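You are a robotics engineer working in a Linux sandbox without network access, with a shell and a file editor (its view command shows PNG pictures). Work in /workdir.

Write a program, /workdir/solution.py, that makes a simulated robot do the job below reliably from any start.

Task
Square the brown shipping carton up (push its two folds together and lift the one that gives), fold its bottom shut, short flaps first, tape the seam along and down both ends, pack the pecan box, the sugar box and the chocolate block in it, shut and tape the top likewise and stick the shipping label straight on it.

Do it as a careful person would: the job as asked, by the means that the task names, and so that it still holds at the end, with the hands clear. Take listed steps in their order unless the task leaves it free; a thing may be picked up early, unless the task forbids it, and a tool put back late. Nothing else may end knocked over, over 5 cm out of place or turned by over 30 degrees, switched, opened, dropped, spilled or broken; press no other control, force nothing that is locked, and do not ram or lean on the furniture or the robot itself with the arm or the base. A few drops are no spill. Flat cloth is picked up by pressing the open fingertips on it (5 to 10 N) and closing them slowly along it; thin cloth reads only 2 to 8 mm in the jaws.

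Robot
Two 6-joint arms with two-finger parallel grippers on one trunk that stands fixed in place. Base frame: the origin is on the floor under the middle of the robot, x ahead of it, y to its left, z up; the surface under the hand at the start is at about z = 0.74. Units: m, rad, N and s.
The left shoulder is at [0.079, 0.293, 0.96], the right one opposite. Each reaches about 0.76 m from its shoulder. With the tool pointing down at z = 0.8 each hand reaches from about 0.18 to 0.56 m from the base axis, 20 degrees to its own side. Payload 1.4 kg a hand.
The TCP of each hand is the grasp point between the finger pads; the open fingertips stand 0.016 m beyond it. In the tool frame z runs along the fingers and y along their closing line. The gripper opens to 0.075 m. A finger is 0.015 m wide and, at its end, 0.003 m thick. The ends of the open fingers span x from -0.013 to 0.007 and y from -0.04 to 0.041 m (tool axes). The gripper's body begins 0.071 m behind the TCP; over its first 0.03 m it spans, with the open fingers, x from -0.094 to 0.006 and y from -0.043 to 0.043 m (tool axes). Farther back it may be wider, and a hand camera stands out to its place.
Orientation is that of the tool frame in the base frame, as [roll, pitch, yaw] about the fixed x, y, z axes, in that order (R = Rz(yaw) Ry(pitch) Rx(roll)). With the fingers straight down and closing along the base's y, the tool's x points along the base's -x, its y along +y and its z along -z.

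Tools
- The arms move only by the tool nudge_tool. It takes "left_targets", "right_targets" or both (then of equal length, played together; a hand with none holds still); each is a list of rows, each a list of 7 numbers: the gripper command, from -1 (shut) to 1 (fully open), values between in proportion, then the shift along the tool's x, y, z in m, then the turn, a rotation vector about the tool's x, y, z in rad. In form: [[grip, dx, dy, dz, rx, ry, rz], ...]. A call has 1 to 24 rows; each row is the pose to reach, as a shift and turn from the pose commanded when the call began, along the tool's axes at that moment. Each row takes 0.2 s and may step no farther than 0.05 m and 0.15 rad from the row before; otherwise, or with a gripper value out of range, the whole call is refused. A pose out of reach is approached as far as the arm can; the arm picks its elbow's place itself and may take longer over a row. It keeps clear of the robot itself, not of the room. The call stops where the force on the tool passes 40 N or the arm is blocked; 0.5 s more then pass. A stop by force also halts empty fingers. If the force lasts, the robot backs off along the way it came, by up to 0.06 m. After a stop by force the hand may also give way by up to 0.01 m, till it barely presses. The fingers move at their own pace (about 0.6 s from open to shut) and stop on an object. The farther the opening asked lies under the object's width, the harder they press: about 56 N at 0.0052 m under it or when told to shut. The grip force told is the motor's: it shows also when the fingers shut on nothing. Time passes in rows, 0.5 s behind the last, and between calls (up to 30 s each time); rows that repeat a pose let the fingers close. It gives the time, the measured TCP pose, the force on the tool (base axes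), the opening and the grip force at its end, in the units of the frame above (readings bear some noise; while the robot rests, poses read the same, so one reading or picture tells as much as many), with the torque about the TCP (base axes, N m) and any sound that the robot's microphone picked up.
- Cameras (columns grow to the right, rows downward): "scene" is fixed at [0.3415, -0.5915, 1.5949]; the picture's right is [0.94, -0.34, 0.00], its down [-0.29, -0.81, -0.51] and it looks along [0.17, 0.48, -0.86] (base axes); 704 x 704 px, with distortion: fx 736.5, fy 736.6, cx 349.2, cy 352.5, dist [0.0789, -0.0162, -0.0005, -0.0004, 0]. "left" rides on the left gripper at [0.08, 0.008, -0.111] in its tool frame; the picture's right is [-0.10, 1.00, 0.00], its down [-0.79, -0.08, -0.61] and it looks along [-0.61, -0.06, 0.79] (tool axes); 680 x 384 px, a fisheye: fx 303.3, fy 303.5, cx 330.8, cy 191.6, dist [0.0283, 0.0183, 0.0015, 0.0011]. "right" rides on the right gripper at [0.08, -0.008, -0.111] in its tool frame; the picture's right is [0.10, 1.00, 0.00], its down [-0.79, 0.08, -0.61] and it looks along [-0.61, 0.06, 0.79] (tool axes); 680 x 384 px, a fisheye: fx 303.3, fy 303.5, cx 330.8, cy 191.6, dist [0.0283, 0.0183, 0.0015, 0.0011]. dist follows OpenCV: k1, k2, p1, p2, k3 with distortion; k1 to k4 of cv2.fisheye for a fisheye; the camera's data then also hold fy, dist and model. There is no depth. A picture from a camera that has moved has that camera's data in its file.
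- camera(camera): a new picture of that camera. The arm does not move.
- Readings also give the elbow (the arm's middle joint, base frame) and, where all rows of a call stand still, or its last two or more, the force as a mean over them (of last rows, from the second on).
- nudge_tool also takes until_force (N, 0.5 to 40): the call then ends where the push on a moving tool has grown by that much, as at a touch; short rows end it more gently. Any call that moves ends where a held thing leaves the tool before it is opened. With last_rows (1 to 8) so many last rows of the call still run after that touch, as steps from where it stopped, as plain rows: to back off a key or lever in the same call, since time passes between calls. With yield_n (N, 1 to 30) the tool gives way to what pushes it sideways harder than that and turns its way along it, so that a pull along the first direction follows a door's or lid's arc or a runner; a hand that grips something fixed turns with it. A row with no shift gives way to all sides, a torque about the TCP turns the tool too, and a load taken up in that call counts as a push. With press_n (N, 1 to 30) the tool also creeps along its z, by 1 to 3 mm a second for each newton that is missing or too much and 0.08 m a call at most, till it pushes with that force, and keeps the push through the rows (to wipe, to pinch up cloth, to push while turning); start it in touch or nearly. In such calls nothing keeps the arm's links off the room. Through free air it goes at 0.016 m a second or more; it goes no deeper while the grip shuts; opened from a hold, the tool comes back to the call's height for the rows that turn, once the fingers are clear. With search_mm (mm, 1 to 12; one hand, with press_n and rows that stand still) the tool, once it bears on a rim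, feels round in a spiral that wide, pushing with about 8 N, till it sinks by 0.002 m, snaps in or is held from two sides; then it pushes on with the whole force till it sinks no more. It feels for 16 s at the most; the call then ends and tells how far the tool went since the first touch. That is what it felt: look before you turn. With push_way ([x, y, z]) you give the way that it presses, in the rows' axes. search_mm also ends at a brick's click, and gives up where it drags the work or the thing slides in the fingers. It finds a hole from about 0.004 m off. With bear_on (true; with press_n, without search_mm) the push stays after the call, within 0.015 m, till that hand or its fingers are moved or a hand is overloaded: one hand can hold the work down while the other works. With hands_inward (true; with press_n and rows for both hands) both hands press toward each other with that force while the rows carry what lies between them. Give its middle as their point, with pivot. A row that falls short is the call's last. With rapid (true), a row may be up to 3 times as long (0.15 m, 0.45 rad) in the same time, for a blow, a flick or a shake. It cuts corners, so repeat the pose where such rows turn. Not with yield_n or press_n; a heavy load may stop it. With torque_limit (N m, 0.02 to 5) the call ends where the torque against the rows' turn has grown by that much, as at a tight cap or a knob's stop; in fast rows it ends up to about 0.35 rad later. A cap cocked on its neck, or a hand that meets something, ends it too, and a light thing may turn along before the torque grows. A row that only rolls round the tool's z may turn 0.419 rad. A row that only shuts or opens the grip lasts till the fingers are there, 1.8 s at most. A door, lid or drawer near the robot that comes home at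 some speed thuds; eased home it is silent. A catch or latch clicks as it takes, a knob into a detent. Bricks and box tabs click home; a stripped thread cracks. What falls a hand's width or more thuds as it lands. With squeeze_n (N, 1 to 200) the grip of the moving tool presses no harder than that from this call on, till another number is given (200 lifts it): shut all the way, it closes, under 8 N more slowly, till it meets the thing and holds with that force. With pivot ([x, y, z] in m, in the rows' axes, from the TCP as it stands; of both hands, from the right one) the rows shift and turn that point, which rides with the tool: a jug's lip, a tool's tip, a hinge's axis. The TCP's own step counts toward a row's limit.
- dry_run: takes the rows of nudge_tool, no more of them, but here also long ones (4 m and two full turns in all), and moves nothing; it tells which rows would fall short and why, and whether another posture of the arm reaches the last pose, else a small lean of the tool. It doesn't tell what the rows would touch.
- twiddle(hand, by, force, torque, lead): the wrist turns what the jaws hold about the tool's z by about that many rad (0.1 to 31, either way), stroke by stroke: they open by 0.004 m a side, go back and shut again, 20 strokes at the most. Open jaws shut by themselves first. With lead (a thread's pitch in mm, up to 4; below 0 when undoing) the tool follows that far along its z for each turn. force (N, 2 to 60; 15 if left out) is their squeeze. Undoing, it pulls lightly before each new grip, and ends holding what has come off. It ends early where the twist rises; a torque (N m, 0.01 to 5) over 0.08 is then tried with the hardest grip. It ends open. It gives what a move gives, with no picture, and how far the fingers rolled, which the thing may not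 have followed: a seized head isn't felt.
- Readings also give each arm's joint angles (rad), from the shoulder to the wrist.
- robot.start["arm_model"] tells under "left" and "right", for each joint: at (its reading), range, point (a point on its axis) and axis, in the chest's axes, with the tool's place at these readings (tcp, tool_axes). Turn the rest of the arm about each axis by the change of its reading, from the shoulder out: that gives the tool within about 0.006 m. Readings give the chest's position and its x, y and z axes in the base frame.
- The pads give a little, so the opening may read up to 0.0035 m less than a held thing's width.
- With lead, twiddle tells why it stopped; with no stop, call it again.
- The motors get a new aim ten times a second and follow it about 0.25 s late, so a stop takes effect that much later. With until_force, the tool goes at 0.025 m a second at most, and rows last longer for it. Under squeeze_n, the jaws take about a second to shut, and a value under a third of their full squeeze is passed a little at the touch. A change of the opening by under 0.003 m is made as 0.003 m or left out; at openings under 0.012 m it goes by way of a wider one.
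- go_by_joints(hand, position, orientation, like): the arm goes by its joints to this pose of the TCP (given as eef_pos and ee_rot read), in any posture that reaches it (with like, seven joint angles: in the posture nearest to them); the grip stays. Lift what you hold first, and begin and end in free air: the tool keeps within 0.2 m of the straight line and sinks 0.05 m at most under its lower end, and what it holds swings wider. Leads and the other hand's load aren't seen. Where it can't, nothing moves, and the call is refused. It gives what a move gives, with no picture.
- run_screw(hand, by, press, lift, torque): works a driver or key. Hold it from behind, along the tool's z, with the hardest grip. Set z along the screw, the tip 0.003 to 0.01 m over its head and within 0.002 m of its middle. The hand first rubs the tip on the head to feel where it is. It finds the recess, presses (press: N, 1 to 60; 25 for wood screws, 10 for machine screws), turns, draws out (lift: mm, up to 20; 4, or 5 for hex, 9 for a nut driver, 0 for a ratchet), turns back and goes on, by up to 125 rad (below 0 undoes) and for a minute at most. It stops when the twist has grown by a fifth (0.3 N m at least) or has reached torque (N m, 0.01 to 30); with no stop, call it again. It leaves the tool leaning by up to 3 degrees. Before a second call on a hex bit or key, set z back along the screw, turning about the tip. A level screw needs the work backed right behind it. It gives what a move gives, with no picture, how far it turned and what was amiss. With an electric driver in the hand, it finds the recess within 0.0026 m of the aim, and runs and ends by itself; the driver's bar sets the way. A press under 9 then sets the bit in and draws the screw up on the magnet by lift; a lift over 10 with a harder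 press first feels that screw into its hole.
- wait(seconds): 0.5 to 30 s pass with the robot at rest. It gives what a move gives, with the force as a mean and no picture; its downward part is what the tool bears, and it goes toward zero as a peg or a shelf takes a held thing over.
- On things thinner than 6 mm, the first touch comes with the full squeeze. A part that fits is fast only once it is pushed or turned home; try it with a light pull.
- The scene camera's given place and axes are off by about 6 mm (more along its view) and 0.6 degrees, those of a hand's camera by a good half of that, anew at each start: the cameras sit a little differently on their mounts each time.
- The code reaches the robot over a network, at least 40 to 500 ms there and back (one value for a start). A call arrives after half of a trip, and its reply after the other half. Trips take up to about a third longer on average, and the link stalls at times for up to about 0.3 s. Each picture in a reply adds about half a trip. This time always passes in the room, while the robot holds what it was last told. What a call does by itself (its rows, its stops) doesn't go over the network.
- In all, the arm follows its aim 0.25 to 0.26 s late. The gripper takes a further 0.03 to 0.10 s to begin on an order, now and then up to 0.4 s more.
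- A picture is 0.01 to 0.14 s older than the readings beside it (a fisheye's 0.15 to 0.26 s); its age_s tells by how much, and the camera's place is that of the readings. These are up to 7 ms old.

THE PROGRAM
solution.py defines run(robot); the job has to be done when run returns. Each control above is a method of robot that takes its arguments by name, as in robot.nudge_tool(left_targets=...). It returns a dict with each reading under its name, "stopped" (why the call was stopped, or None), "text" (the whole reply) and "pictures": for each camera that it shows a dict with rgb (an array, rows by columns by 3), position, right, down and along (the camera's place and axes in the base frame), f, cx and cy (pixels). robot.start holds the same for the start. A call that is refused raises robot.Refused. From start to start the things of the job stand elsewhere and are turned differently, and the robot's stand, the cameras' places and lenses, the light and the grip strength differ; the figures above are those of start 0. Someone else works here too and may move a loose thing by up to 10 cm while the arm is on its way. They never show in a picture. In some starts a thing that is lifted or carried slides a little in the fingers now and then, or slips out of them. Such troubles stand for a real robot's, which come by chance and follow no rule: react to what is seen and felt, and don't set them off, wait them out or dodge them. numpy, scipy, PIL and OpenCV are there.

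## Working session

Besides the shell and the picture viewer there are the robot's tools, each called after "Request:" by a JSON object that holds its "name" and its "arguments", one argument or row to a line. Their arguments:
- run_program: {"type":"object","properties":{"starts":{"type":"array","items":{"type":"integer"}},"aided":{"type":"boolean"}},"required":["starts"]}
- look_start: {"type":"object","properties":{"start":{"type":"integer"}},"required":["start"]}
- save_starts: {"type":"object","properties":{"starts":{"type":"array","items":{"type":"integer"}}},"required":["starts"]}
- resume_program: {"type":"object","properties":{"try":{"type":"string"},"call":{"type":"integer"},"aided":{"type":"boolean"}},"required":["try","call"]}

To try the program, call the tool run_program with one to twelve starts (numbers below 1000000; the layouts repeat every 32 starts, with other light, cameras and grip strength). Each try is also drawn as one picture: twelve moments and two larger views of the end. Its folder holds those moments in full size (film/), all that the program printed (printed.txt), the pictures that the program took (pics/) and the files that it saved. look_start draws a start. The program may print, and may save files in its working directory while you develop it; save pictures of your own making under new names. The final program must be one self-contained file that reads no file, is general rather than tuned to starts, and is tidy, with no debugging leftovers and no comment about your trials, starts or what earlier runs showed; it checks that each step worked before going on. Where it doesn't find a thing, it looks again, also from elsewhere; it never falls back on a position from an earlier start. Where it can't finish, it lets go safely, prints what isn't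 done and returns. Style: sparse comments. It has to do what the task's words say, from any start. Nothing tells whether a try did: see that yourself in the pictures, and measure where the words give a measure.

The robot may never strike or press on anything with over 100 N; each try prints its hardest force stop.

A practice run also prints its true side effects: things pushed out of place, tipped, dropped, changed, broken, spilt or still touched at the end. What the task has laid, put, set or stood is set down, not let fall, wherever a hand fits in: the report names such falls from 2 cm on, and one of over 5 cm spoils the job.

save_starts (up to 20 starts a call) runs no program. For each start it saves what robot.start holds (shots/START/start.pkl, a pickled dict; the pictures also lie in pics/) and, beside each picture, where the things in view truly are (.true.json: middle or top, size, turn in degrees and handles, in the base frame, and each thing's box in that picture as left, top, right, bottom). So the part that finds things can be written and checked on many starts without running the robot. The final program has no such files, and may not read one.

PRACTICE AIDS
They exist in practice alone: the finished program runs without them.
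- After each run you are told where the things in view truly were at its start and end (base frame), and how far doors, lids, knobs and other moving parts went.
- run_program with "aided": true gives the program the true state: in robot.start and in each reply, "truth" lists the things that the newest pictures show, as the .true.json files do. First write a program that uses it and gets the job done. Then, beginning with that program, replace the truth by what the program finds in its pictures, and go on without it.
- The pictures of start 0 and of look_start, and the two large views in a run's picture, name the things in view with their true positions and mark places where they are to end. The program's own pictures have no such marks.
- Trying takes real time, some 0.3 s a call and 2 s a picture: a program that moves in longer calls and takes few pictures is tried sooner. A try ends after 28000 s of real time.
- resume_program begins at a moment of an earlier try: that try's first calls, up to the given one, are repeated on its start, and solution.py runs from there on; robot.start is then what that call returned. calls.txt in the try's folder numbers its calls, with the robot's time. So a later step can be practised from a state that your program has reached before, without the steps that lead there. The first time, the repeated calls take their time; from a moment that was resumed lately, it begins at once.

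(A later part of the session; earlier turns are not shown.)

```bash
cd /workdir; cat src/f_fold.py
```

```text
# ---------------------------------------------------------------- folding

FLAT_PLACE, TUCK_PLACE, SEAM_PLACE, ROLL_PLACE = vec(0.42, 0.02, 0), vec(0.41, -0.04, 10), vec(0.45, 0, 68), vec(0.47, 0, 76)
RING = np.array([vec(0.14 * cos(a), 0.14 * sin(a), z) for a in range(0, 360, 10) for z in (TABLE + 0.01, FEEDER_TOP)])
PAD, ASTRIDE = vec(0.007, 0, 0.016), 0.045
SQUEEZE = (14, 18, 24, 30, 38, 46, 55, 65, 75, 85, 95), (26, 23, 20, 18, 16, 15, 13, 11.5, 10, 9, 8.5)


def between(a, b, n):
    return np.linspace(a, b, n)


def near(place, reach, step, turns=(0,)):
    """Places round this one."""
    ticks = np.arange(-reach, reach + 1e-6, step)
    return [place + shift for shift in itertools.product(ticks, ticks, turns)]


def fingertip(h, place, point, tilt, force=(0, 0, 0)):
    """Shut fingers at a point given about the flat carton's middle."""
    G = Rz(place[2])
    return touch(h, vec(*place[:2], TABLE) + G @ point, G @ Rx(-SIDE[h] * tilt) @ Ry(-20) @ DOWN, G @ force)


def pressing(h, place, down, ahead=np.zeros(3), up=0.0):
    """A fingertip on this hand's half of the flat carton."""
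    return fingertip(h, place, vec(0.01, SIDE[h] * 0.11, 0.011 + up), 10, Rz(-place[2]) @ ahead - down * Z)


def folds(angle):
    """Where the left fold is to be, and with it the right one, once the walls have opened by this angle."""
    left = vec(0, 0.19 - WIDTH * (1 - cos(min(angle, 90))) * ramp(angle, 10, 30), CARD)
    return left, left + vec(0, -LENGTH - WIDTH * cos(angle), WIDTH * sin(angle))


def squeeze(place, angle, force=0.0, off=0.0, up=0.0):
    """Both hands' poses on the two folds."""
    (A, C), late = folds(angle), ramp(angle, 20, 35)
    d, rise = unit(A - C), np.interp(angle, [0, 11], [0, -0.008])
    return {'left': fingertip('left', place, A + vec(0, 0.008 - 0.004 * late + off, up - 0.0055 + 0.008 * late),
                              np.interp(angle, [20, 55, 105], [7, 15, 57]),
                              vec(0, -force * d[1], -min(force, 2) * (1 - late) - 0.7 * force * d[2] * late)),
            'right': fingertip('right', place, C + vec(0, np.interp(angle, [20, 90], [0, -0.004]) - off, up + rise),
                               np.interp(angle, [20, 90], [7, -15]), force * d)}


def overbend(place, angle, force):
    slant = np.interp(angle, [105, 135], [22, 5])
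    return fingertip('right', place, folds(angle)[1] - vec(0, 0.006, 0.006), -20, force * vec(0, sin(slant), -cos(slant)))


def pinch(k, name, angle, along, lean, roll):
    """The jaws across a flap; lean turns the fingers in the flap's plane."""
    hinge, d, n = k.flap(name, angle)
    side = k.v if name in SIDE else k.u
    z = side * sin(lean) - d * cos(lean)
    return hinge + 0.057 * d + along * side, frame(z, cross(roll * n, z))


def poke(k, h, angle, force=0.0, off=0.0):
    """Shut fingers on this hand's short flap."""
    hinge, d, n = k.flap(h, angle)
    R = k.R @ Ry(-15) @ Rx(-SIDE[h] * np.interp(angle, [30, 100], [35, 22])) @ DOWN
    return touch(h, hinge + 0.055 * d + (0.004 + off) * n - 0.02 * k.v, R, -force * n)


def tuck(k, h, angle, force=0.0, off=0.0):
    """Likewise, but turned to reach down into the carton."""
    hinge, d, n = k.flap(h, angle)
    s, Q, lean = SIDE[h], k.R @ Ry(-8), np.interp(angle, [50, 135], [38, 25])
    z = Q @ vec(0, -s * sin(lean), -cos(lean))
    return touch(h, hinge + 0.043 * d + (0.002 + off) * n + 0.01 * k.v, frame(z, cross(s * Q @ X, z)), -force * n, PAD)


def shove(k, h, angle, r, force=0.0, off=0.0, side=0.0, u=0.065, tilt=None):
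    """Shut fingers on this hand's long flap, r from its hinge, with the seam running toward the robot."""
    s = SIDE[h]
    hinge, d, n = k.flap('far' if h == 'left' else 'near', angle)
    R = k.R @ Rz(-90) @ Rx(-s * (tilt or np.interp(angle, [30, 90], [45, 30]))) @ Ry(-20) @ DOWN
    return touch(h, hinge + r * d + (0.004 + off) * n + u * k.u, R, -force * n - s * side * k.v)


def astride(k, force=0.0, off=0.0, up=0.0):
    """The left fingers on both sides of their long flap: one backs it, the other holds the near short flap down."""
    point = k.at(WIDTH / 2 + CARD + off, 0.075 + 1.6 * max(0, up - 0.015), up - 0.008)
    return touch('left', point, k.R @ Rz(-90) @ Rx(-5) @ Ry(-53) @ DOWN, -force * k.v - 2 * (up == 0) * Z, TIP + ASTRIDE / 2 * Y)


def span(k, v, u, force, z=0.002):
    """The left hand's fingertips on the shut flaps; its jaws open across the seam."""
    return touch('left', k.at(v, u, z), k.R @ Rz(-90) @ Ry(-35) @ DOWN, -force * Z, PAD)


def clasp(h, place, angle, clear=0.0, force=0.0, off=0.0):
    """Level fingers on a long wall: the left tip is a pivot, and the open right jaws roll the carton about it."""
    k = carton(place, Rx(angle), SHUT, OPEN)
    slant, lean = (14, 31) if h == 'left' else (angle + 48, np.interp(angle, [0, 30, 90], [11, 7, 4]))
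    n, T = SIDE[h] * k.v, Rz(place[2] - 90) @ Ry(slant)
    z = T[:, 0] * sin(lean) - n * cos(lean)
    point = k.c + clear * Z + (WIDTH / 2 + CARD + 0.002 + off) * n + 0.035 * k.u + 0.01 * k.R[:, 2]
    return touch(h, point, frame(z, cross(-T[:, 2], z)), 0.5 * (clear > 0) * Z - force * n)


class Folder(Looker):
    """Handles the carton."""

    def both(self, pose, *steps, **options):
        """Moves both hands through pose(hand, *step)."""
        self.move({h: [pose(h, *step) for step in steps] for h in SIDE}, **options)

    def gap(self, P, place, *but):
        """How far points about a place stay from the things on the table."""
        return distance(self.boxes('table', *but), P @ Rz(place[2]).T + vec(*place[:2], 0)).min()

    def carton_spot(self, place):
        """The place nearest to this one with room for the carton to turn."""
        return choose(near(place, 0.06, 0.01), lambda p: norm((p - place) * (1.5, 1, 0)) / 8,
                      lambda p: self.gap(RING, p, 'carton', 'flat carton'), 0.015)

    def flat_spot(self, now):
        """Where to square the carton: near the usual place, with room for it and for both hands."""
        P = lattice(KINDS['flat carton'].solid, 0.02)

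        def worth(place):
            gaps = [self.gap(P, p, 'flat carton') for p in between(place, now, 5)]
            if gaps[0] < 0 and place is not now:
                return -1
            steps = [squeeze(place, 0, 0, 0.02), squeeze(place, 0, 0, 0.02, 0.06), *(squeeze(place, a, 12) for a in (30, 60, 95)),
                     {h: pressing(h, place, 8) for h in SIDE}]
            hands = min(self.ease(h, [step[h] for step in steps], ('table', 'flat carton'), 0) for h in SIDE)
            return min(hands, 0.007 + gaps[0], 0.012 + min(gaps))

        return choose([now, *near(FLAT_PLACE, 0.1, 0.02, (0, -10, 10, -20, 20))],
                      lambda p: 0.04 * norm((p - FLAT_PLACE) * (1.5, 1, 0.004)) - 0.001 * (p is now), worth, 0.012)

    def drag_flat(self):
        """Slides the flat carton under two fingertips to where it can be squared."""
        place = self.places['flat carton']
        for _ in range(3):
            goal = self.flat_spot(place)
            self.say('flat', place, '->', goal)  # DEV
            if norm((goal - place) * (1, 1, 0.002)) < 0.012:
                break
            for h in SIDE:
                self.travel(h, pressing(h, place, 0, up=0.05), 0)
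            way = {h: pressing(h, goal, 0)[0] - pressing(h, place, 0)[0] for h in SIDE}
            self.both(pressing, (place, 0), (place, 8))
            self.move({h: [pressing(h, p, 8, 3 * unit(way[h])) for p in between(place, goal, 5)] for h in SIDE}, step=0.012)
            self.move({h: [self.pose(h), back(self.pose(h), 0.05)] for h in SIDE})
            place = self.find('flat carton', SIDE)
        return place

    def square(self):
        if self.carton is None:
            place, angle = self.drag_flat(), 0
        else:
            angle = 90 + self.carton.skew
            place = self.carton.place + Rz(self.carton.place[2]) @ Y * (LENGTH / 2 + WIDTH / 2 * cos(angle) - folds(angle)[0][1])

        def hands(h, *step):
            return squeeze(place, *step)[h]

        for h in SIDE:
            self.travel(h, hands(h, angle, 0, 0.018, 0.06), 0)
        self.both(hands, (angle, 0, 0.018), (angle, 0, 0.018))
        self.both(hands, (angle, 3), step=0.008)
        self.peek('contact')  # DEV
        if angle < 11:
            for force in (10, 17, 22, 26, 28):
                self.both(hands, (11, force))
            self.peek('pressed')  # DEV
        for a, force in zip(*SQUEEZE):
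            if a > angle:
                self.both(hands, (a, force))
                if a in (30, 55, 75, 95): self.peek(a)  # DEV
        self.world.pop('flat carton', None)
        self.expect(carton(place + Rz(place[2]) @ Y * -0.06, LYING, OPEN, OPEN))
        self.go('right', overbend(place, 105, 10))
        self.withdraw('left', 0.1)
        self.peek('alone')  # DEV
        self.go('right', *(overbend(place, a, 10) for a in (115, 125, 137)))
        self.wait(15)
        self.peek('over')  # DEV
        self.go('right', *(overbend(place, a, force) for a, force in ((110, 5), (90, 0), (75, -1), (60, -2))))
        self.withdraw('right')
        self.see_squared()

    def see_squared(self):
        k = self.carton
        try:
            self.see_carton(*(k._replace(skew=skew).put(k.place) for skew in (0, -25, -50)), skew=12)
        except Trouble:
            self.carton = None
            del self.world['carton']
            self.find('flat carton', SIDE)
        if self.carton is None or abs(self.carton.skew) > 14:
            raise Trouble('the carton is not square')

    def lug(self, h, poses):
        """Pinches a flap at the first pose, and takes the carton through the others."""
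        self.travel(h, back(poses[0], 0.055), 0.05)
        self.go(h, poses[0])
        self.jaws(h, 0, squeeze_n=200)
        if not 0.001 < self.width(h) < 0.008:
            raise Trouble('no flap came between the fingers')
        self.go(h, *poses[1:])
        self.peek('lugged')  # DEV
        self.withdraw(h, 0.06, 0.05)

    def best_grasp(self, options):
        """Of (handicap, hand, poses) the hand and the poses that suit the arm best."""
        ranked = sorted(options, key=lambda o: o[0] - min(0.35, margin(o[1], [back(o[2][0], 0.055), *o[2], back(o[2][-1], 0.03)])))
        for _, h, poses in ranked[:12]:
            if self.ease(h, [back(poses[0], 0.055), *poses], ('carton', 'table'), 0.03) > 0.004:
                return h, poses
        return ranked[0][1:]

    def swivel(self, place):
        """Drags the standing carton by a long flap to a place, unless it is there."""
        for _ in range(3):
            k = self.carton
            if norm((k.place - place) * (1, 1, 0.003)) < 0.025:
                return
            way = [k.put(p) for p in between(k.place, place, 5)]
            self.lug(*self.best_grasp(
                (0.005 * abs(flex) + abs(along) + 0.001 * abs(lean), h, [pinch(s, name, flex, along, lean, roll) for s in way])
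                for h, name, along, lean, flex, roll in itertools.product(
                    SIDE, ('near', 'far'), (-0.05, 0, 0.05), (-40, -20, 0, 20, 40), (0, -12), (1, -1))))
            self.expect(way[-1])
            self.see_carton(way[-1], k)

    def stand_up(self):
        """Lifts the lying carton by its uppermost bottom flap, and sets it down on its top flaps."""
        k = self.carton._replace(skew=0.0)
        goal = self.carton_spot(TUCK_PLACE)

        def way(s, lean, swing, dip, flex):
            places = [k.place + (goal - k.place) * vec(t, t, 0) + ramp(t, 0.3, 1) * (s * swing - k.place[2]) * Z for t in between(0, 1, 8)]
            steps = [(k.put(p, Ry(84 * t - 84), 0.018), -7) for p, t in zip(places, between(0, 1, 8))]
            steps += [(k.put(places[-1], STANDING, -0.002), 0), (k.put(goal, STANDING), flex)]
            first = pinch(k, 'far', 0, 0, -s * lean, s)[0], pinch(k, 'far', -dip, 0, -s * lean, s)[1]
            return [first, *(pinch(c, 'far', angle, 0, -s * lean, s) for c, angle in steps)]

        options = [(0.002 * abs(lean - 35) + 0.002 * abs(s * swing - goal[2]) + 0.004 * (dip + flex), h, way(s, lean, swing, dip, flex))
                   for (h, s), lean, swing, dip, flex in itertools.product(SIDE.items(), (30, 40, 50), (10, 20, 30), (15, 25), (0, 8))]
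        self.lug(*self.best_grasp(options))
        self.expect(k.put(goal, STANDING))
        if self.see_carton(self.carton, k, skew=6) != 0:
            raise Trouble('the carton still lies on its side')

    def fold_short(self):
        """Folds both short flaps in, so far that they stay level once they have sprung back."""
        self.swivel(self.carton_spot(TUCK_PLACE))
        k = self.carton
        if min(k.upper[:2]) < 35:
            for h in SIDE:
                self.travel(h, poke(k, h, 0, off=0.03), 0)
            self.both(partial(poke, k), (5, 1), (10, 2), (20, 3), (35, 4), (65, 4), (95, 4), step=0.012)
            self.wait(3)
            self.peek('poked')  # DEV
            self.both(partial(poke, k), (70,), (45, 0, 0.01), (20, 0, 0.04))
            self.expect(k._replace(upper=(50, 50, 0, 0), skew=0.0))
            self.see_carton(self.carton, flaps=(15, 15, 3, 3))
            k = self.carton
        for h in SIDE:
            self.travel(h, tuck(k, h, 45, off=0.035), 0)
        self.both(partial(tuck, k), (50,), (90, 4), (115, 5), (138, 6), step=0.012)
        angles = dict.fromkeys(SIDE, 138)
        for _ in range(3):
            for h in SIDE:
                hinge, d, n = k.flap(h, 150)
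                tip = self.tip(h, PAD) - hinge
                angles[h] = min(165, angles[h] + 0.8 * deg(np.arctan2(tip @ n - 0.002, tip @ d)))
            self.move({h: [tuck(k, h, angles[h], 6)] for h in SIDE}, step=0.008)
        self.wait(15)
        self.peek('tucked %d %d' % tuple(angles.values()))  # DEV
        self.both(partial(tuck, k), (110,), (80,), (50, 0, 0.03))
        self.expect(k._replace(upper=TUCKED))
        self.see_carton(self.carton, k._replace(upper=OPEN), flaps=(10, 10, 3, 3))
        if min(self.carton.upper[:2]) < 65:
            raise Trouble('a short flap has not stayed down')

    def fold_long(self):
        """Folds the long flaps down one by one, each against the other hand, and lets them spring half open."""
        k, angles = self.carton, vec(0, 10, 22, 35, 50, 70, 90)
        levers = np.interp(angles, [35, 70], [0.052, 0.06])
        forces = np.minimum(0.024 * angles, 0.5) / levers + 4 * (angles == 90)
        across = forces * cos(angles)

        def fold(h, counter):
            self.move({h: [shove(k, h, *step) for step in zip(angles, levers, forces)], OTHER[h]: counter}, step=0.01)
            self.peek('down')  # DEV
            if max((self.tip(h) - k.at(SIDE[h] * 0.03, 0, 0)) @ way for way in (SIDE[h] * k.v, Z)) > 0.02:
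                raise Trouble('a long flap does not go down')

        self.travel('left', astride(k, off=0.02, up=0.05), ASTRIDE)
        self.go('left', astride(k, off=0.02, up=0.025), astride(k, off=0.01))
        self.travel('right', shove(k, 'right', 0, 0.052, off=0.03), 0)
        self.peek('astride')  # DEV
        fold('right', [astride(k, force) for force in across])
        self.go('left', astride(k, off=0.02), astride(k, off=0.02, up=0.05))
        self.expect(k._replace(upper=(90, 90, 90, 0)))
        self.travel('left', shove(k, 'left', 0, 0.052, off=0.03), 0)
        fold('left', [shove(k, 'right', 90, 0.06, 10 + 0.8 * force, side=0.7 * force) for force in across])
        self.wait(12)
        self.both(partial(shove, k), (70, 0.06), (45, 0.06, 0, 0.015))
        self.expect(k._replace(upper=AJAR))
        self.see_carton(self.carton, k, flaps=(1, 1, 10, 10))

    def roll_on_end(self):
        """Lifts the carton between both hands, and rolls it forward by a quarter turn."""
        k, force = self.carton, 7
        goal = self.carton_spot(ROLL_PLACE)
        for h, opening in (('left', 0), ('right', 0.068)):
            self.travel(h, clasp(h, k.place, 0, off=0.03), opening)
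        self.both(clasp, (k.place, 0), (k.place, 0, 0, force), (goal, 0, 0.008, force), step=0.01, turn=0.06)
        self.both(clasp, *((goal, angle, 0.012, force) for angle in between(7.5, 90, 12)), step=0.012, turn=0.07)
        self.peek('rolled')  # DEV
        self.both(clasp, (goal, 90, -0.004, force), (goal, 90, -0.002), (goal, 90, 0, 0, 0.03), step=0.008)
        self.expect(carton(goal - vec(0.02, 0, 0), ON_END, OPEN, SHUT))
        self.see_carton(self.carton, k.put(goal))

    def roll_upright(self):
        """Lifts the carton by its uppermost top flap, so that it swings upright."""
        k = self.carton
        goal = self.carton_spot(TUCK_PLACE)

        def way(lean):
            steps = [(k.put(k.place + (goal - k.place) * vec(t, t, ramp(t, 0.3, 1)), Rx(90 * t - 90), 0.015), 18 * t) for t in between(0, 1, 7)]
            steps += [(k.put(goal, STANDING), 8), (k.put(goal, STANDING, -0.001), 0)]
            return [pinch(k, 'right', 0, 0, lean, -1),
                    *(loaded('right', *pinch(s, 'right', a, 0, lean, -1), (s.c, 1.2 * Z)) for s, a in steps)]

        self.lug(*self.best_grasp([(0.004 * abs(lean - 22), 'right', way(lean)) for lean in (12, 22, 32)]))
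        self.expect(k.put(goal, STANDING))
        self.see_carton(self.carton, k)

    def turn_over(self):
        if self.carton.lower == OPEN:
            self.roll_on_end()
        if self.carton.lower == SHUT and self.carton.R[2, 2] < 0.5:
            self.roll_upright()
        if self.carton.lower == OPEN or self.carton.R[2, 2] < 0.5:
            raise Trouble('the carton is not upright')
```

```bash
cd /workdir; cat src/d_body.py
```

```text
# ---------------------------------------------------------------- moving

EMPTY = np.zeros((0, 4))
FRICTION = vec(0.3, 0.5, 0.5, 0.06, 0.04, 0.04)
JOINT_REACH = vec(0.45, 0.45, 0.35, 0.25, 0.2, 0.1)


class Slipped(Trouble):
    """What a hand held has left it."""


def margin(h, poses):
    return min(ik(h, *pose)[1] for pose in poses)


def choose(options, cost, worth, enough):
    """The option of the most worth less cost; worth counts up to enough."""
    best, most = None, -np.inf
    for option in sorted(options, key=cost):
        if enough - cost(option) <= most:
            break
        if (value := min(enough, worth(option)) - cost(option)) > most:
            best, most = option, value
    choose.most = most  # DEV
    return best


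def find_way(q0, q1, room, want):
    """Joint angles by which to pass from q0 to q1 so that room(q) stays over want, or over what the ends have."""
    ends = [(q, room(q) - 0.003) for q in (q0, q1)]

    def span(a, b):
        return norm((a - b) * JOINT_REACH)

    def free(a, b):
        n = int(span(a, b) / 0.015) + 1
        between = (a + (b - a) * i / n for i in sorted(range(1, n + 1), key=lambda i: -(i & -i)))
        return all(room(q) > min(want, *(gap + 0.15 * span(q, end) for end, gap in ends)) for q in between)

    if free(q0, q1):
        return [q1]
    rng, trees = np.random.default_rng(0), [[[q0]], [[q1]]]
    for turn in range(1500):
        this, that = trees[turn % 2], trees[1 - turn % 2]
        aim = np.clip(q0 + (q1 - q0) * rng.random() + rng.normal(size=6) * 0.45, LOW + 0.15, HIGH - 0.15)
        branch = min(this, key=lambda way: span(way[-1], aim))
        q = branch[-1] + (aim - branch[-1]) * min(1, rng.choice([0.04, 0.15]) / span(branch[-1], aim))
        if q[2] < 0.45 or not free(branch[-1], q):
            continue
        this.append(branch + [q])
        rest = min(that, key=lambda way: span(way[-1], q))
        if free(q, rest[-1]):
            way, short, i = (this[-1] + rest[::-1])[::1 - 2 * (turn % 2)], [], 0
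            while i < len(way) - 1:
                i = next(j for j in range(len(way) - 1, i, -1) if j == i + 1 or free(way[i], way[j]))
                short.append(way[i])
            return short
    return None


class Body:
    """Moves the arms in true poses, round what is known to be in the way."""

    def __init__(self, robot):
        self.robot, self.rig, self.reply, self.heard = robot, Rig(), robot.start, ''
        self.sent = {h: self.read(h) for h in SIDE}
        self.opening = {h: self.width(h) for h in SIDE}
        self.load = dict.fromkeys(SIDE, EMPTY)
        self.world = {'table': [box([0.77, 0, TABLE - 0.05], [1.2, 2, 0.1])]}

    def read(self, h):
        return vec(*self.reply[h + '_eef_pos']), Rotation.from_euler('xyz', self.reply[h + '_ee_rot']).as_matrix()

    def pose(self, h):
        return fk(h, self.rig.joints(h, self.read(h)))

    def aim(self, h):
        return fk(h, self.rig.joints(h, self.sent[h]))

    def tip(self, h, at=TIP):
        p, R = self.pose(h)
        return p + R @ at

    def width(self, h):
        return self.reply[h + '_width']

    def push(self, h, point, *known):
        """The force that the arm exerts at this point, from how far its joints trail their aim."""
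        q = ik(h, *self.read(h))[0]
        spare = (ik(h, *self.sent[h])[0] - q) * STIFFNESS - sum(torques(h, q, *load) for load in known)
        return np.linalg.lstsq(np.column_stack([torques(h, q, point, e) / FRICTION for e in np.eye(3)]), spare / FRICTION, rcond=None)[0]

    def wait(self, seconds):
        self.reply = self.robot.wait(seconds=seconds)

    def rows(self, ways, step, turn):
        """The poses of both hands in steps, as the robot has to read them."""
        rows, at = {h: [] for h in ways}, {h: self.aim(h) for h in ways}
        for i in range(max(map(len, ways.values()))):
            to = {h: way[min(i, len(way) - 1)] for h, way in ways.items()}
            spin = {h: logr(to[h][1] @ at[h][1].T) for h in ways}
            n = int(max(max(norm(to[h][0] - at[h][0]) / step, norm(spin[h]) / turn) for h in ways) - 1e-6) + 1
            for h, (p, R) in at.items():
                poses = [(p + (to[h][0] - p) * t, rotv(spin[h] * t) @ R) for t in np.arange(1, n + 1) / n]
                if margin(h, poses) < -0.12:
                    raise Trouble(f'the {h} hand cannot reach {to[h][0].round(2)}')
                rows[h] += [self.rig.reading(h, pose) for pose in poses]
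            at = to
        return rows

    def move(self, ways, step=0.015, turn=0.1, opening=None, **options):
        """Takes each hand through its list of poses; the jaws go to their new opening along the way."""
        rows, before = self.rows(ways, step, turn), dict(self.opening)
        total = max(map(len, rows.values()))
        for part in np.array_split(np.arange(total), -(-total // 24)):
            targets = {}
            for h in ways:
                (p, R), widths = self.sent[h], np.linspace(before[h], (opening or before).get(h, before[h]), total + 1)[1:]
                targets[h + '_targets'] = [vec(np.clip(widths[i] / 0.0375 - 1, -1, 1), *R.T @ (rows[h][i][0] - p),
                                               *logr(R.T @ rows[h][i][1])).tolist() for i in part]
                self.opening[h] = widths[part[-1]]
            self.reply = self.robot.nudge_tool(**targets, **options)
            self.heard += str(self.reply.get('heard') or '')
            self.sent.update({h: rows[h][part[-1]] for h in ways})
            why = self.reply['stopped'] or next((text for key, text in self.reply.items() if 'out of reach' in key), None)
            if why:
                idle = {h: [self.aim(h)] for h in SIDE if h not in ways and self.reply['stopped']}
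                self.sent = {h: self.read(h) if h in ways or h in idle else self.sent[h] for h in SIDE}
                if any(norm(self.aim(h)[0] - way[0][0]) > 0.01 for h, way in idle.items()):
                    self.move({**{h: [self.aim(h)] for h in ways}, **idle})
                raise (Slipped if 'left the tool' in str(why) else Trouble)(why)

    def go(self, h, *poses, opening=None, **options):
        self.move({h: poses}, opening=None if opening is None else {h: opening}, **options)

    def jaws(self, h, opening, **options):
        self.go(h, self.aim(h), opening=opening, **options)

    def settle(self, h, pose):
        """Goes to a pose through free air, and makes up for most of what the joints' friction leaves."""
        self.go(h, pose)
        p, R = self.pose(h)
        self.go(h, (pose[0] + 0.7 * np.clip(pose[0] - p, -0.008, 0.008), pose[1]))

    def shape(self, h, width=None):
        return np.vstack([hand_balls(self.width(h) if width is None else width), self.load[h]])

    def boxes(self, *but):
        return [b for name, boxes in self.world.items() if name not in but for b in boxes]

    def room(self, h, but=(), width=None, alone=False):
        """A function of the joint angles: how far this arm stays from everything else."""
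        hand, boxes, o = self.shape(h, width), self.boxes(*but), OTHER[h]
        other = arm_balls(o, ik(o, *self.pose(o))[0], self.shape(o))

        def gap(q):
            B = arm_balls(h, q, hand)
            return min((distance(boxes, B[:, :3]) - B[:, 3]).min(), 1 if alone else apart(B, other),
                       (distance(TRUNK, B[:len(hand), :3]) - B[:len(hand), 3]).min())
        return gap

    def ease(self, h, poses, but=(), width=None):
        """One figure, in m, for how well poses keep off things and off the joints' limits."""
        solved = [ik(h, *pose) for pose in poses]
        least = 0.1 * (min(m for _, m in solved) - 0.03)
        if least < 0:
            return least - 0.05
        room = self.room(h, but, width, alone=True)
        return min(least, *(room(q) for q, _ in solved))

    def travel(self, h, pose, opening=None):
        """Takes a hand to a pose by a free way."""
        if opening is not None and abs(opening - self.opening[h]) > 0.003:
            self.jaws(h, opening)
        q0, (q1, spare), room = ik(h, *self.aim(h))[0], ik(h, *pose), self.room(h)
        if norm((q1 - q0) * JOINT_REACH) < 0.002:
            return
        way = spare > 0 and (find_way(q0, q1, room, 0.03) or find_way(q0, q1, room, 0.01))
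        if not way:
            raise Trouble(f'the {h} hand has no free way to {pose[0].round(2)}')
        poses = [self.aim(h)]
        for a, b in zip([q0] + way, way):
            fine = [fk(h, q) for q in np.linspace(a, b, int(np.abs(b - a).max() / 0.01) + 2)]
            for this, (p, R) in zip(fine, fine[1:]):
                if norm(p - poses[-1][0]) > 0.04 or norm(logr(R @ poses[-1][1].T)) > 0.135:
                    poses.append(this)
            poses.append(fine[-1])
        self.go(h, *poses[1:], step=0.045, turn=0.14)
        if norm(self.pose(h)[0] - pose[0]) > (0.04 if len(self.load[h]) else 0.016):
            self.sent[h] = self.read(h)
            self.go(h, pose)
            if norm(self.pose(h)[0] - pose[0]) > 0.04:
                raise Trouble(f'the {h} hand does not get to {pose[0].round(2)}')

    def withdraw(self, h, by=0.05, opening=None):
        """Lets off the push and backs the hand away along its fingers."""
        if opening is not None:
            self.go(h, self.pose(h))
            self.jaws(h, opening)
        pose = self.pose(h)
        self.go(h, next((back(pose, d) for d in (by, by / 2) if margin(h, [back(pose, d)]) > 0), pose), step=0.02)
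```

```bash
cd /workdir; cat src/a_kin.py src/c_things.py
```

```text
"""Squares a flat carton, tapes its bottom, packs it, tapes its top and labels it."""
import itertools
from contextlib import suppress
from functools import partial
from typing import NamedTuple

import cv2
import numpy as np
from scipy.spatial.distance import cdist
from scipy.spatial.transform import Rotation

X, Y, Z = np.eye(3)
SIDE = {'left': 1, 'right': -1}
OTHER = {'left': 'right', 'right': 'left'}
TABLE = 0.74
rad, deg, norm = np.radians, np.degrees, np.linalg.norm


class Trouble(Exception):
    """A step that did not work out."""


# ---------------------------------------------------------------- geometry

def vec(*a):
    return np.array(a, float)


def unit(v):
    return np.asarray(v, float) / norm(v)


def sin(degrees):
    return np.sin(rad(degrees))


def cos(degrees):
    return np.cos(rad(degrees))


def wrap(degrees, period=360):
    return (degrees + period / 2) % period - period / 2


def rotv(v):
    return cv2.Rodrigues(np.asarray(v, float))[0]


def logr(R):
    return Rotation.from_matrix(R).as_rotvec()


def Rx(degrees):
    return rotv(X * rad(degrees))


def Ry(degrees):
    return rotv(Y * rad(degrees))


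def Rz(degrees):
    return rotv(Z * rad(degrees))


def cross(a, b):
    return vec(a[1] * b[2] - a[2] * b[1], a[2] * b[0] - a[0] * b[2], a[0] * b[1] - a[1] * b[0])


def frame(z, x):
    z = unit(z)
    x = unit(x - z * (x @ z))
    return np.column_stack([x, cross(z, x), z])


def heading(v):
    return deg(np.arctan2(v[1], v[0]))


def box(centre, size, R=np.eye(3)):
    return np.asarray(centre, float), R, np.asarray(size, float) / 2


def placed(boxes, p, R):
    return [(p + R @ c, R @ A, half) for c, A, half in boxes]


def distance(boxes, P):
    """How far each point lies outside the nearest box."""
    c, R, half = (np.array(column) for column in zip(*boxes))
    d = np.abs((P - c[:, None]) @ R) - half[:, None]
    return (norm(np.maximum(d, 0), axis=-1) + np.minimum(d.max(-1), 0)).min(0)


def lattice(boxes, step):
    """Points that fill the boxes."""
    out = []
    for c, R, half in boxes:
        ticks = [np.linspace(-h, h, int(2 * h / step) + 2) if h > 0.003 else [0] for h in half]
        out.append(c + np.array(list(itertools.product(*ticks))) @ R.T)
    return np.vstack(out)


def balls(a, b, n, r, r2=None):
    return np.column_stack([np.linspace(a, b, n), np.linspace(r, r2 or r, n)])


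def apart(A, B):
    """The gap between two sets of balls."""
    return (cdist(A[:, :3], B[:, :3]) - A[:, 3:] - B[:, 3]).min()


# ---------------------------------------------------------------- the arms

DOWN = frame(-Z, -X)
TIP = vec(0, 0, 0.016)
LOW = vec(-2.583, -1.536, 0.035, -1.536, 0.035, -2.059)
HIGH = vec(3.019, 2.059, 3.054, 1.536, 3.107, 2.059)
STIFFNESS = vec(80, 80, 80, 10, 10, 10)
TRUNK = [box([0, 0, 0.8], [0.1, 0.1, 1.6]), box([0.055, 0, 0.872], [0.21, 0.9, 0.044]),
         *(box([0.06, y, 0.95], [0.11, 0.11, 0.12]) for y in (-0.3, 0.3))]


def ik(h, p, R):
    """Joint angles for a tool pose, and the least distance to a joint limit (below 0: out of reach)."""
    s, z = SIDE[h], R[:, 2]
    w = p - 0.1663 * z - 0.044 * R[:, 0] - vec(0.06, 0.3 * s, 0.96)
    az = np.arctan2(w[1], w[0])
    e, n = vec(np.cos(az), np.sin(az), 0), vec(-np.sin(az), np.cos(az), 0)
    pitch = np.arctan2(z @ e, z[2]) % (2 * np.pi)
    a, b = w @ e - 0.02 - 0.074 * np.sin(pitch), w[2] - 0.074 * np.cos(pitch)
    l1, l2 = 0.264, np.hypot(0.06, 0.245)
    c = (a * a + b * b - l1 * l1 - l2 * l2) / (2 * l1 * l2)
    bend = np.arccos(np.clip(c, -1, 1))
    q2 = np.arctan2(a, b) - np.arctan2(l2 * np.sin(bend), l1 + l2 * np.cos(bend))
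    q3 = bend + np.arctan2(0.06, 0.245)
    x0 = np.cos(pitch) * e - np.sin(pitch) * Z
    q6 = -s * np.arctan2(R[:, 0] @ cross(z, x0), R[:, 0] @ x0)
    q = vec(-s * az, q2, q3, pitch - q2 - q3, np.arccos(np.clip(-s * (z @ n), -1, 1)), q6)
    return q, min((q - LOW).min(), (HIGH - q).min(), (bend if c < 1 else 3 * (1 - c)) - 0.15)


def links(h, q):
    """Shoulder, elbow, fourth joint and wrist."""
    e = vec(np.cos(q[0]), -SIDE[h] * np.sin(q[0]), 0)
    upper, fore, across, last = (np.sin(t) * e + np.cos(t) * Z
                                 for t in (q[1], q[1] + q[2], q[1] + q[2] + np.pi / 2, q[1] + q[2] + q[3]))
    shoulder = vec(0.06, 0.3 * SIDE[h], 0.96) + 0.02 * e
    elbow = shoulder + 0.264 * upper
    fourth = elbow + 0.245 * fore - 0.06 * across
    return shoulder, elbow, fourth, fourth + 0.074 * last


def fk(h, q):
    s = SIDE[h]
    R = rotv(Z * -s * q[0]) @ rotv(Y * q[1:4].sum()) @ rotv(X * s * (np.pi / 2 - q[4])) @ rotv(Z * -s * q[5])
    return links(h, q)[3] + 0.1663 * R[:, 2] + 0.044 * R[:, 0], R


def axes(h, q):
    """A point on each joint's axis, and its direction."""
    s = SIDE[h]
    shoulder, elbow, fourth, wrist = links(h, q)
    A = rotv(Z * -s * q[0])
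    B = A @ rotv(Y * q[1:4].sum())
    z = B @ rotv(X * s * (np.pi / 2 - q[4])) @ Z
    return (np.array([vec(0.06, 0.3 * s, 0.96), shoulder, elbow, fourth, wrist, wrist]),
            np.array([-s * Z, A @ Y, A @ Y, A @ Y, -s * B @ X, -s * z]))


def torques(h, q, point, force):
    P, A = axes(h, q)
    return (A * np.cross(point - P, force)).sum(1)


def own_weight(h, q):
    """Roughly the torques that the arm's weight puts on its joints."""
    P, A = axes(h, q)
    p, R = fk(h, q)
    middles = np.array([(P[1] + P[2]) / 2, (P[2] + P[3]) / 2, (P[3] + P[4]) / 2, p + R @ vec(-0.04, 0, -0.11)])
    borne = vec(14, 10, 4.5, 8) * (np.arange(6)[:, None] < [2, 3, 4, 6])
    levers = borne @ middles - borne.sum(1)[:, None] * P
    return A[:, 1] * levers[:, 0] - A[:, 0] * levers[:, 1]


def loaded(h, p, R, *loads):
    """The pose to command so that the soft arm rests at (p, R) while it exerts these (point, force) loads."""
    q = ik(h, p, R)[0]
    return fk(h, q + sum(torques(h, q, point, force) for point, force in loads) / STIFFNESS)


def touch(h, point, R, force=np.zeros(3), at=TIP):
    """The command that brings the tool's point `at` to `point`, pushing with `force`."""
    return loaded(h, point - R @ at, R, (point, force))


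def back(pose, by):
    return pose[0] - by * pose[1][:, 2], pose[1]


def hand_balls(width):
    """The gripper with its camera as balls (x, y, z, radius) in the tool frame."""
    parts = [balls([-0.044, 0, -0.11], [-0.044, 0, -0.15], 3, 0.03), balls([0, 0, -0.118], [0.08, 0, -0.115], 6, 0.01, 0.019)]
    for s, (x0, x1) in itertools.product((-1, 1), ((0.002, -0.005), (-0.004, -0.044), (-0.008, -0.083))):
        parts.append(balls([x0, s * (width / 2 + 0.002), 0.012], [x1, s * (width / 2 + 0.012), -0.052], 7, 0.005, 0.013))
    parts += [balls([-0.081, y, -0.086], [-0.007, y, -0.086], 5, 0.017) for y in (-0.029, 0, 0.029)]
    return np.vstack(parts)


def arm_balls(h, q, hand):
    p, R = fk(h, q)
    shoulder, elbow, fourth, wrist = links(h, q)
    motor = unit(cross(rotv(Z * -SIDE[h] * q[0]) @ Y, wrist - fourth))
    return np.vstack([np.column_stack([p + hand[:, :3] @ R.T, hand[:, 3]]),
                      balls(shoulder, elbow, 5, 0.05), balls(elbow, fourth, 8, 0.05, 0.04), balls(fourth, wrist, 2, 0.04),
                      balls(wrist - 0.03 * motor, wrist - 0.065 * motor, 2, 0.037)])


# ---------------------------------------------------------------- the things

LENGTH, WIDTH, HEIGHT, FLAP, CARD = 0.22, 0.16, 0.111, 0.08, 0.0035
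GOODS = {'pecan box': vec(0.115, 0.055, 0.045), 'sugar box': vec(0.1, 0.052, 0.044), 'chocolate block': vec(0.085, 0.05, 0.026)}
LABEL = vec(0.114, 0.076, 0.001)
FEEDER_TOP = TABLE + 0.075
GUN_HEIGHT = TABLE + 0.029
ROLL, ROLLER, GUN_MIDDLE, GUN_WEIGHT = vec(0.0305, 0.009, 0), vec(0.1415, -0.051, 0), vec(0.029, 0.003, 0), 4.4


class Kind(NamedTuple):
    """What a thing looks like: boxes by colour to search for and to fit the outline of, and boxes to keep off."""
    patches: dict
    edges: dict
    solid: list


def disc(centre, radius, height, n=6):
    return [box(centre, [1.98 * radius, 1.98 * radius * np.tan(np.pi / 2 / n), height], Rz(180 * i / n)) for i in range(n)]


def flat_carton():
    """y runs from the right fold to the left one."""
    plates = [box([0, y, TABLE + z], [HEIGHT + 2 * FLAP - 2 * CARD * (wide == WIDTH), wide, CARD], Rx(rise))
              for y, z, wide, rise in ((0.08, 0.002, LENGTH, 0), (0.11, 0.008, WIDTH, -2), (-0.11, 0.005, WIDTH, -2), (-0.08, 0.011, LENGTH, 0))]
    return Kind({'card': plates}, {'warm': plates}, [box([0, 0, TABLE + 0.006], [HEIGHT + 2 * FLAP, LENGTH + WIDTH, 0.012])])


def packet(size, patches, edge):
    whole = [box([0, 0, TABLE + size[2] / 2], size)]
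    return Kind(dict.fromkeys(patches, whole), {edge: whole}, whole)


def gun(z=0.0):
    """Lying on its side, x runs from the handle to the roller."""
    handle, hub = [box([-0.091, -0.017, z], [0.125, 0.022, 0.03])], disc(ROLL + (z + 0.0245) * Z, 0.037, 0.002)
    return Kind({'red': handle + hub[::2]}, {'red': handle + hub, 'warm': handle + disc(ROLL + z * Z, 0.054, 0.048)},
                [*handle, box(ROLL + z * Z, [0.108, 0.108, 0.058]), box([0.11, -0.035, z], [0.087, 0.056, 0.056])])


def feeder():
    """The label lies about the origin, and its free end stands out toward -x."""
    body, white = box([0.026, 0, TABLE + 0.037], [0.118, 0.12, 0.074]), box([-0.009, 0, FEEDER_TOP], LABEL - 0.018 * X)
    return Kind({'white': [white], 'slate': [box([0.03, y, TABLE + 0.04], [0.1, 0.012, 0.06]) for y in (-0.052, 0.052)]},
                {'white': [white]}, [body, box([0, 0, FEEDER_TOP], LABEL)])


def leaflet():
    """It leans back from the middle of its foot."""
    def spots(places, size):
        return placed([box([0, y, z], size) for y, z in places], TABLE * Z, Ry(30))
    drawings = [*itertools.product((0.15, 0.05, -0.05), (0.227, 0.137)), (-0.15, 0.23), (0.1, 0.05), (-0.1, 0.06)]
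    blanks = [(-0.15, 0.14), (0, 0.05), (0.18, 0.05), (-0.18, 0.05)]
    sheet = spots([(0, 0.15)], [0.002, 0.42, 0.3])
    return Kind({'warm': spots(drawings, [0.002, 0.05, 0.05]), 'white': spots(blanks, [0.002, 0.05, 0.07])}, {'white': sheet}, sheet)


KINDS = {'flat carton': flat_carton(), 'tape gun': gun(GUN_HEIGHT), 'label': feeder(), 'leaflet': leaflet(),
         'pecan box': packet(GOODS['pecan box'], ['orange'], 'warm'),
         'sugar box': packet(GOODS['sugar box'], ['blue', 'blue or white'], 'blue or white'),
         'chocolate block': packet(GOODS['chocolate block'], ['red'], 'warm')}


def stood(boxes, place):
    return placed(boxes, vec(place[0], place[1], 0), Rz(place[2]))


def on_table(parts):
    """The shape of rigid parts that stand at (x, y, yaw)."""
    return lambda place: {colour: stood(boxes, place) for colour, boxes in parts.items()}


FLAPS = 'left', 'right', 'near', 'far'
OPEN, TUCKED, AJAR, SHUT = (0, 0, 0, 0), (90, 90, 0, 0), (90, 90, 55, 55), (90, 90, 90, 90)


class Carton(NamedTuple):
    """The squared carton with its flaps' angles. Its axes: v across the seam, u along it, and toward the upper end."""
    c: np.ndarray
    R: np.ndarray
    upper: tuple
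    lower: tuple
    skew: float = 0.0

    @property
    def v(self):
        return self.R[:, 0]

    @property
    def u(self):
        return self.R[:, 1]

    @property
    def place(self):
        yaw = heading(self.v) if abs(self.v[2]) < 0.7 else heading(self.u) - 90
        return vec(*self.c[:2], yaw)

    def at(self, v, u, z):
        """A point, from the middle of the upper end."""
        return self.c + self.R @ vec(v, u, HEIGHT / 2 + z)

    def flap(self, name, angle, end=1):
        """The middle of a flap's hinge, the way from there to its free edge, and its outer normal."""
        s, askew, up = 1 if name in ('left', 'far') else -1, self.R @ Rz(self.skew), end * self.R[:, 2]
        if name in SIDE:
            hinge, out = s * (LENGTH + CARD) / 2 * self.u + (HEIGHT / 2 - CARD) * up, s * askew[:, 1]
        else:
            hinge, out = s * (WIDTH + CARD) / 2 * askew[:, 0] + HEIGHT / 2 * up, s * self.v
        return self.c + hinge, cos(angle) * up - sin(angle) * out, cos(angle) * out + sin(angle) * up

    def plates(self):
        boxes = []
        for name, upper, lower in zip(FLAPS, self.upper, self.lower):
            wide = WIDTH if name in SIDE else LENGTH
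            hinge, d, n = self.flap(name, 0)
            boxes.append(box(hinge - d * ((hinge - self.c) @ d), [HEIGHT, wide + CARD, CARD], frame(n, d)))
            for end, angle in ((1, upper), (-1, lower)):
                hinge, d, n = self.flap(name, angle, end)
                boxes.append(box(hinge + d * FLAP / 2, [FLAP, wide, CARD], frame(n, d)))
        return boxes

    def put(self, place, tilt=None, clear=0.0):
        """The same carton at (x, y, yaw), its lowest edge this far over the table."""
        tilt = Rz(-self.place[2]) @ self.R if tilt is None else tilt
        k = self._replace(c=vec(place[0], place[1], 0), R=Rz(place[2]) @ tilt)
        lowest = min(c[2] - np.abs(R[2]) @ half for c, R, half in k.plates())
        return k._replace(c=k.c + (TABLE + clear - lowest) * Z)


def carton(place, tilt, upper, lower):
    return Carton(vec(0, 0, 0), np.eye(3), upper, lower).put(place, tilt)


STANDING, LYING, ON_END = np.eye(3), Ry(-90), Rx(-90)
```

```bash
cd /workdir; cat src/e_look.py src/x_job.py dev/b4.py dev/build.py
```

```text
# ---------------------------------------------------------------- looking

EYE = vec(0.08, 0, -0.111)
WHERE = {'flat carton': ((0.45, 0, 0), (0.2, 0.22, 60)), 'leaflet': ((0.72, 0, 0), (0.2, 0.3, 35)),
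         'label': ((0.57, 0.3, 0), (0.22, 0.25, 60)), 'tape gun': ((0.5, -0.3, 0), (0.25, 0.32, 180)),
         'pecan box': ((0.43, 0.2, 0), (0.27, 0.38, 100)), 'chocolate block': ((0.43, 0.2, 0), (0.27, 0.38, 100)),
         'sugar box': ((0.43, -0.2, 0), (0.27, 0.38, 100))}
SIDES = (65, 35), (25, 45), (95, 30), (0, 60)
ROUND_TRIP = (70, 35, 0.5, 0), (70, 35, 0.42, -50), (20, 50, 0.34, -50), (20, 50, 0.34, 0), (45, 35, 0.42, 50), (70, 50, 0.34, 50)


def around(h, target, bearing, rise, far, spin=0):
    """The pose in which the hand's camera has the target in the free half of its picture."""
    d = Rz(-SIDE[h] * bearing) @ Ry(rise) @ X
    R = frame(d, -Z) @ Rz(SIDE[h] * spin) @ Ry(25.6)
    return target - far * d - R @ EYE, R


class Looker(Body):
    """Finds the things with the cameras."""

    def __init__(self, robot):
        super().__init__(robot)
        self.places, self.carton, self.views = {}, None, []

    def shoot(self, name):
        picture = self.robot.camera(camera=name)['pictures'][name]
        return View(name, picture, {h: self.read(h) for h in SIDE}, {h: hand_balls(self.width(h)) for h in SIDE}, self.rig)

    def vantage(self, h, target, far, side):
        """A pose within reach that shows the target, as nearly as may be from this (bearing, rise)."""
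        want = vec(*side, far * 300)
        options = itertools.product(range(-45, 121, 15), (20, 35, 45, 60, 75), far * vec(0.7, 0.85, 1, 1.2) * 300)
        room = self.room(h)
        for bearing, rise, reach in sorted(options, key=lambda option: norm((option - want) * (0.6, 1, 1))):
            pose = around(h, target, bearing, rise, reach / 300)
            q, spare = ik(h, *pose)
            if spare > 0.15 and room(q) > 0.04:
                return pose
        raise Trouble(f'the {h} hand has no place to look from')

    def watch(self, target, hands=SIDE, far=0.45, attempt=0):
        for h in sorted(hands, key=lambda h: -SIDE[h] * self.pose(h)[0][1], reverse=True):
            self.travel(h, self.vantage(h, target, far, SIDES[attempt % 4]))
        self.views = [self.shoot(name) for name in ('scene', *hands)]
        return self.views

    def note(self, name, place):
        self.places[name], self.world[name] = place, stood(KINDS[name].solid, place)

    def match(self, name, views, guess):
        """The thing's place if the views show it near the guess."""
        place, share, length = fit(views, on_table(KINDS[name].edges), guess, vec(0.02, 0.02, 12), self.boxes(name, 'table', 'unknown'),
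                                   (16, 10, 6, 4, 3), 0.008)
        self.log_match(name, guess, place, share, length)  # DEV
        if share > {'leaflet': 0.4, 'tape gun': 0.5}.get(name, 0.6) and share * length > 0.12:
            self.note(name, place)
            return place
        return None

    def seek(self, name, views):
        if name in self.places and (place := self.match(name, views, self.places[name])) is not None:
            return place
        guess = search(views, KINDS[name].patches, *WHERE[name])
        return next((p for turn in (0, 30, -30) if (p := self.match(name, views, guess + turn * Z)) is not None), None)

    def still_there(self, name, *cameras):
        place = self.places[name]
        seen = self.match(name, [self.shoot(camera) for camera in cameras], place)
        return seen is not None and norm((seen - place) * (1, 1, 0.001)) < 0.02

    def find(self, name, hands, views=()):
        """Looks for a thing, from ever other places, and gives (x, y, yaw)."""
        for attempt in range(-bool(views), 4):
            if attempt >= 0:
                about = self.places[name] if name in self.places and attempt < 2 else WHERE[name][0]
                views = self.watch(vec(*about[:2], TABLE + 0.03), hands, 0.45 if len(hands) > 1 else 0.36, attempt)
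            place = self.seek(name, views)
            if place is not None:
                return place
        raise Trouble(f'the {name} is not to be seen')

    def calibrate(self):
        """Looks at the flat carton from many postures, and learns from that what the readings are off by."""
        self.world['unknown'] = [box([0.5, 0, TABLE], [0.5, 1.1, 0.16]), box([0.75, 0, 0.87], [0.2, 0.7, 0.27])]
        middle, kind = vec(0.44, 0, TABLE + 0.02), KINDS['flat carton']
        for h in SIDE:
            self.travel(h, around(h, middle, *ROUND_TRIP[0]), 0.075)
        for _ in range(3):
            views = [self.shoot(name) for name in ('scene', *SIDE)]
            for h, s in SIDE.items():
                low = [(vec(x, s * y, z), Rz(-s * yaw) @ Ry(-pitch) @ DOWN)
                       for x, y, z, yaw, pitch in ((0.42, 0.15, 0.88, 0, 20), (0.45, 0.05, 0.89, 75, 15), (0.38, 0.1, 0.9, 30, 45))]
                for pose in [around(h, middle, *view) for view in ROUND_TRIP[1:]] + low:
                    self.travel(h, pose)
                    views.append(self.shoot(h))
                self.travel(h, around(h, middle, *ROUND_TRIP[0]))
            guess = search(views[:3], kind.patches, *WHERE['flat carton'])
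            place, share, _ = fit(views, on_table(kind.edges), guess, vec(0.05, 0.05, 10), reach=(40, 30, 20, 12, 6, 4, 3), rig=self.rig)
            self.log_match('flat carton', guess, place, share, 0)  # DEV
            if share > 0.75:
                self.note('flat carton', place)
                for name in list(WHERE)[1:]:
                    self.find(name, ['left' if WHERE[name][0][1] > 0 else 'right'], views)
                del self.world['unknown']
                return
            self.rig.error[:] = 0
        raise Trouble('the flat carton is not to be seen')

    def expect(self, k):
        self.carton, self.world['carton'] = k, k.plates()

    def match_carton(self, views, k, skew=3.0, flaps=4.0, spread=(0.13, 0.13, 35)):
        """The carton that the views show near k, and the share of its outline that they bear out."""
        guess = k.place
        if spread:
            guess = search(views, {'card': k.put(vec(0, 0, 0)).plates()}, guess, spread, 500)

        def shaped(v):
            return k._replace(skew=v[3], upper=tuple(v[4:8])).put(v[:3])

        def shape(v):
            return {'warm': shaped(v)._replace(lower=tuple(v[8:])).plates()}

        doubt = np.r_[0.02, 0.02, 10, skew, np.broadcast_to(flaps, 4), [0.1 if angle else 4 for angle in k.lower]]
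        values, share, length = fit(views, shape, np.r_[guess, k.skew, k.upper, k.lower], doubt, self.boxes('carton', 'table'), (20, 12, 8, 5, 3))
        self.log_carton(guess, shaped(values), share, length)  # DEV
        return shaped(values), share * min(1, length / 0.3)

    def see_carton(self, *expected, hands=SIDE, **doubts):
        """Looks at the carton, and gives the index of the expected state that fits it best."""
        for attempt in range(3):
            views = self.watch(self.carton.c, hands, attempt=attempt)
            fits = []
            for k in expected:
                fits.append(self.match_carton(views, k, **doubts))
                if fits[-1][1] > 0.75:
                    break
            best = max(range(len(fits)), key=lambda i: fits[i][1])
            if fits[best][1] > 0.55:
                self.expect(fits[best][0])
                return best
        raise Trouble('the carton is not as expected')


# ---------------------------------------------------------------- the job

class Job(Labeller):

    def survey(self):
        self.calibrate()
        self.home = self.places['tape gun']
        self.nearest = min(self.places[name][0] for name in GOODS)

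    def steps(self):
        return [('find the things', self.survey),
                ('square the carton up', self.square),
                ('stand it bottom up', self.stand_up),
                ("fold the bottom's short flaps", self.fold_short),
                ('shut and tape the bottom', self.seal),
                ('turn the carton over', self.turn_over),
                *((f'pack the {name}', partial(self.pack, name)) for name in GOODS),
                ("fold the top's short flaps", self.fold_short),
                ('shut and tape the top', self.seal),
                ('stick the label on', self.label),
                ('put the tape gun back', self.return_gun)]

    def let_go(self):
        for h in SIDE:
            with suppress(Trouble):
                self.load[h] = EMPTY
                self.withdraw(h, 0.06, max(self.opening[h], self.width(h) + 0.015) if self.width(h) > 0.001 else 0)

    def work(self):
        steps = self.steps()
        for i, (name, step) in enumerate(steps):
            if self.skip(i): continue  # DEV
            for attempt in range(3):
                try:
                    step()
                    break
                except Trouble as trouble:
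                    print(f'{name}: {trouble}')
                    self.failed(name, trouble)  # DEV
                    self.let_go()
            else:
                print('Not done:', '; '.join(name for name, _ in steps[i:]))
                return


def run(robot):
    return develop(robot)  # DEV
    Job(robot).work()
def ft(h, place, point, tilt, force):
    G = Rz(place[2]); return touch(h, vec(*place[:2], TABLE) + G @ point, G @ Rx(-SIDE[h] * tilt) @ Ry(-10) @ DOWN, G @ force)
def sq(place, angle, force, off, up, tl, tr, down=2):
    (A, C) = folds(angle); d, rise = unit(A - C), np.interp(angle, [0, 11], [0, -0.008])
    return {'left': ft('left', place, A + vec(0, 0.006 + off, up - 0.0055), tl, vec(0, -force * d[1], -min(force, down))),
            'right': ft('right', place, C + vec(0, -off, up + rise), tr, force * d)}
def BODY(job):
    job.survey(); job.stage = 1; p0 = job.drag_flat()
    for tl, tr in ((25, 7), (25, 18), (25, 30), (15, 18), (33, 18), (7, 30)):
        place = job.find('flat carton', SIDE, [job.shoot(c) for c in ('scene', 'left', 'right')])
        hands = lambda h, a, f, off=0, up=0: sq(place, a, f, off, up, tl, tr)[h]
        res = []
        try:
            for h in SIDE: job.travel(h, hands(h, 0, 0, 0.012, 0.05), 0)
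            job.both(hands, (0, 0, 0.012), (0, 0, 0.012))
            job.both(hands, (0, 3), step=0.008)
            for f in (8, 13, 17, 20):
                job.both(hands, (11, f))
                if f < 10: continue
                job.shoot('scene'); k = true_carton(job.seen)
                res.append('%.1f/%d,%d' % (k[2] if k else -1, job.tip('left')[2] * 1e3 - 740, job.tip('right')[2] * 1e3 - 740))
                if k and k[2] > 11: break
            job.both(hands, (11, 6), (0, 0), (0, 0, 0.012), (0, 0, 0.012, 0.05))
        except Trouble as t: res.append(str(t)[:40]); job.let_go()
        OUT.append(' '.join(map(str, (tl, tr, xyy(place), *res))))
"""build.py final | [last=N] [peek=1,2] [loud=1,2] [strict=0] [from=RUN:ck] [body=file] [tail=N]"""
import sys,glob,base64
src=''.join(open(f).read() for f in sorted(glob.glob('/workdir/src/[a-x]_*.py')))
if sys.argv[1:]==['final']:
    src=''.join(l for l in src.splitlines(True) if not l.rstrip().endswith('# DEV'))
else:
    o=dict(a.split('=') for a in sys.argv[1:]); st=''
    if 'from' in o:
        run,ck=o['from'].split(':'); st=base64.b64encode(open(glob.glob(f'/workdir/runs/{run}*')[0]+f'/ck_{ck}.pkl','rb').read()).decode()
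        import pickle; print('resume',glob.glob(f'/workdir/runs/{run}*')[0],'call',pickle.loads(base64.b64decode(st))['calls'])
    src+=open('/workdir/dev/hooks.py').read()
    src+=f"\nSTATE={st!r}\nLAST={o.get('last',99)}\nSTRICT={o.get('strict',1)}\nTAIL={o.get('tail',1500)}\nPEEK=lambda i:i in [{o.get('peek','')}]\nLOUD=lambda i:i in [{o.get('loud',o.get('peek',''))}]\nBODY=None\n"
    if 'body' in o: src+=open(f"/workdir/dev/{o['body']}.py").read()
compile(src,'s','exec'); open('/workdir/solution.py','w').write(src)
```

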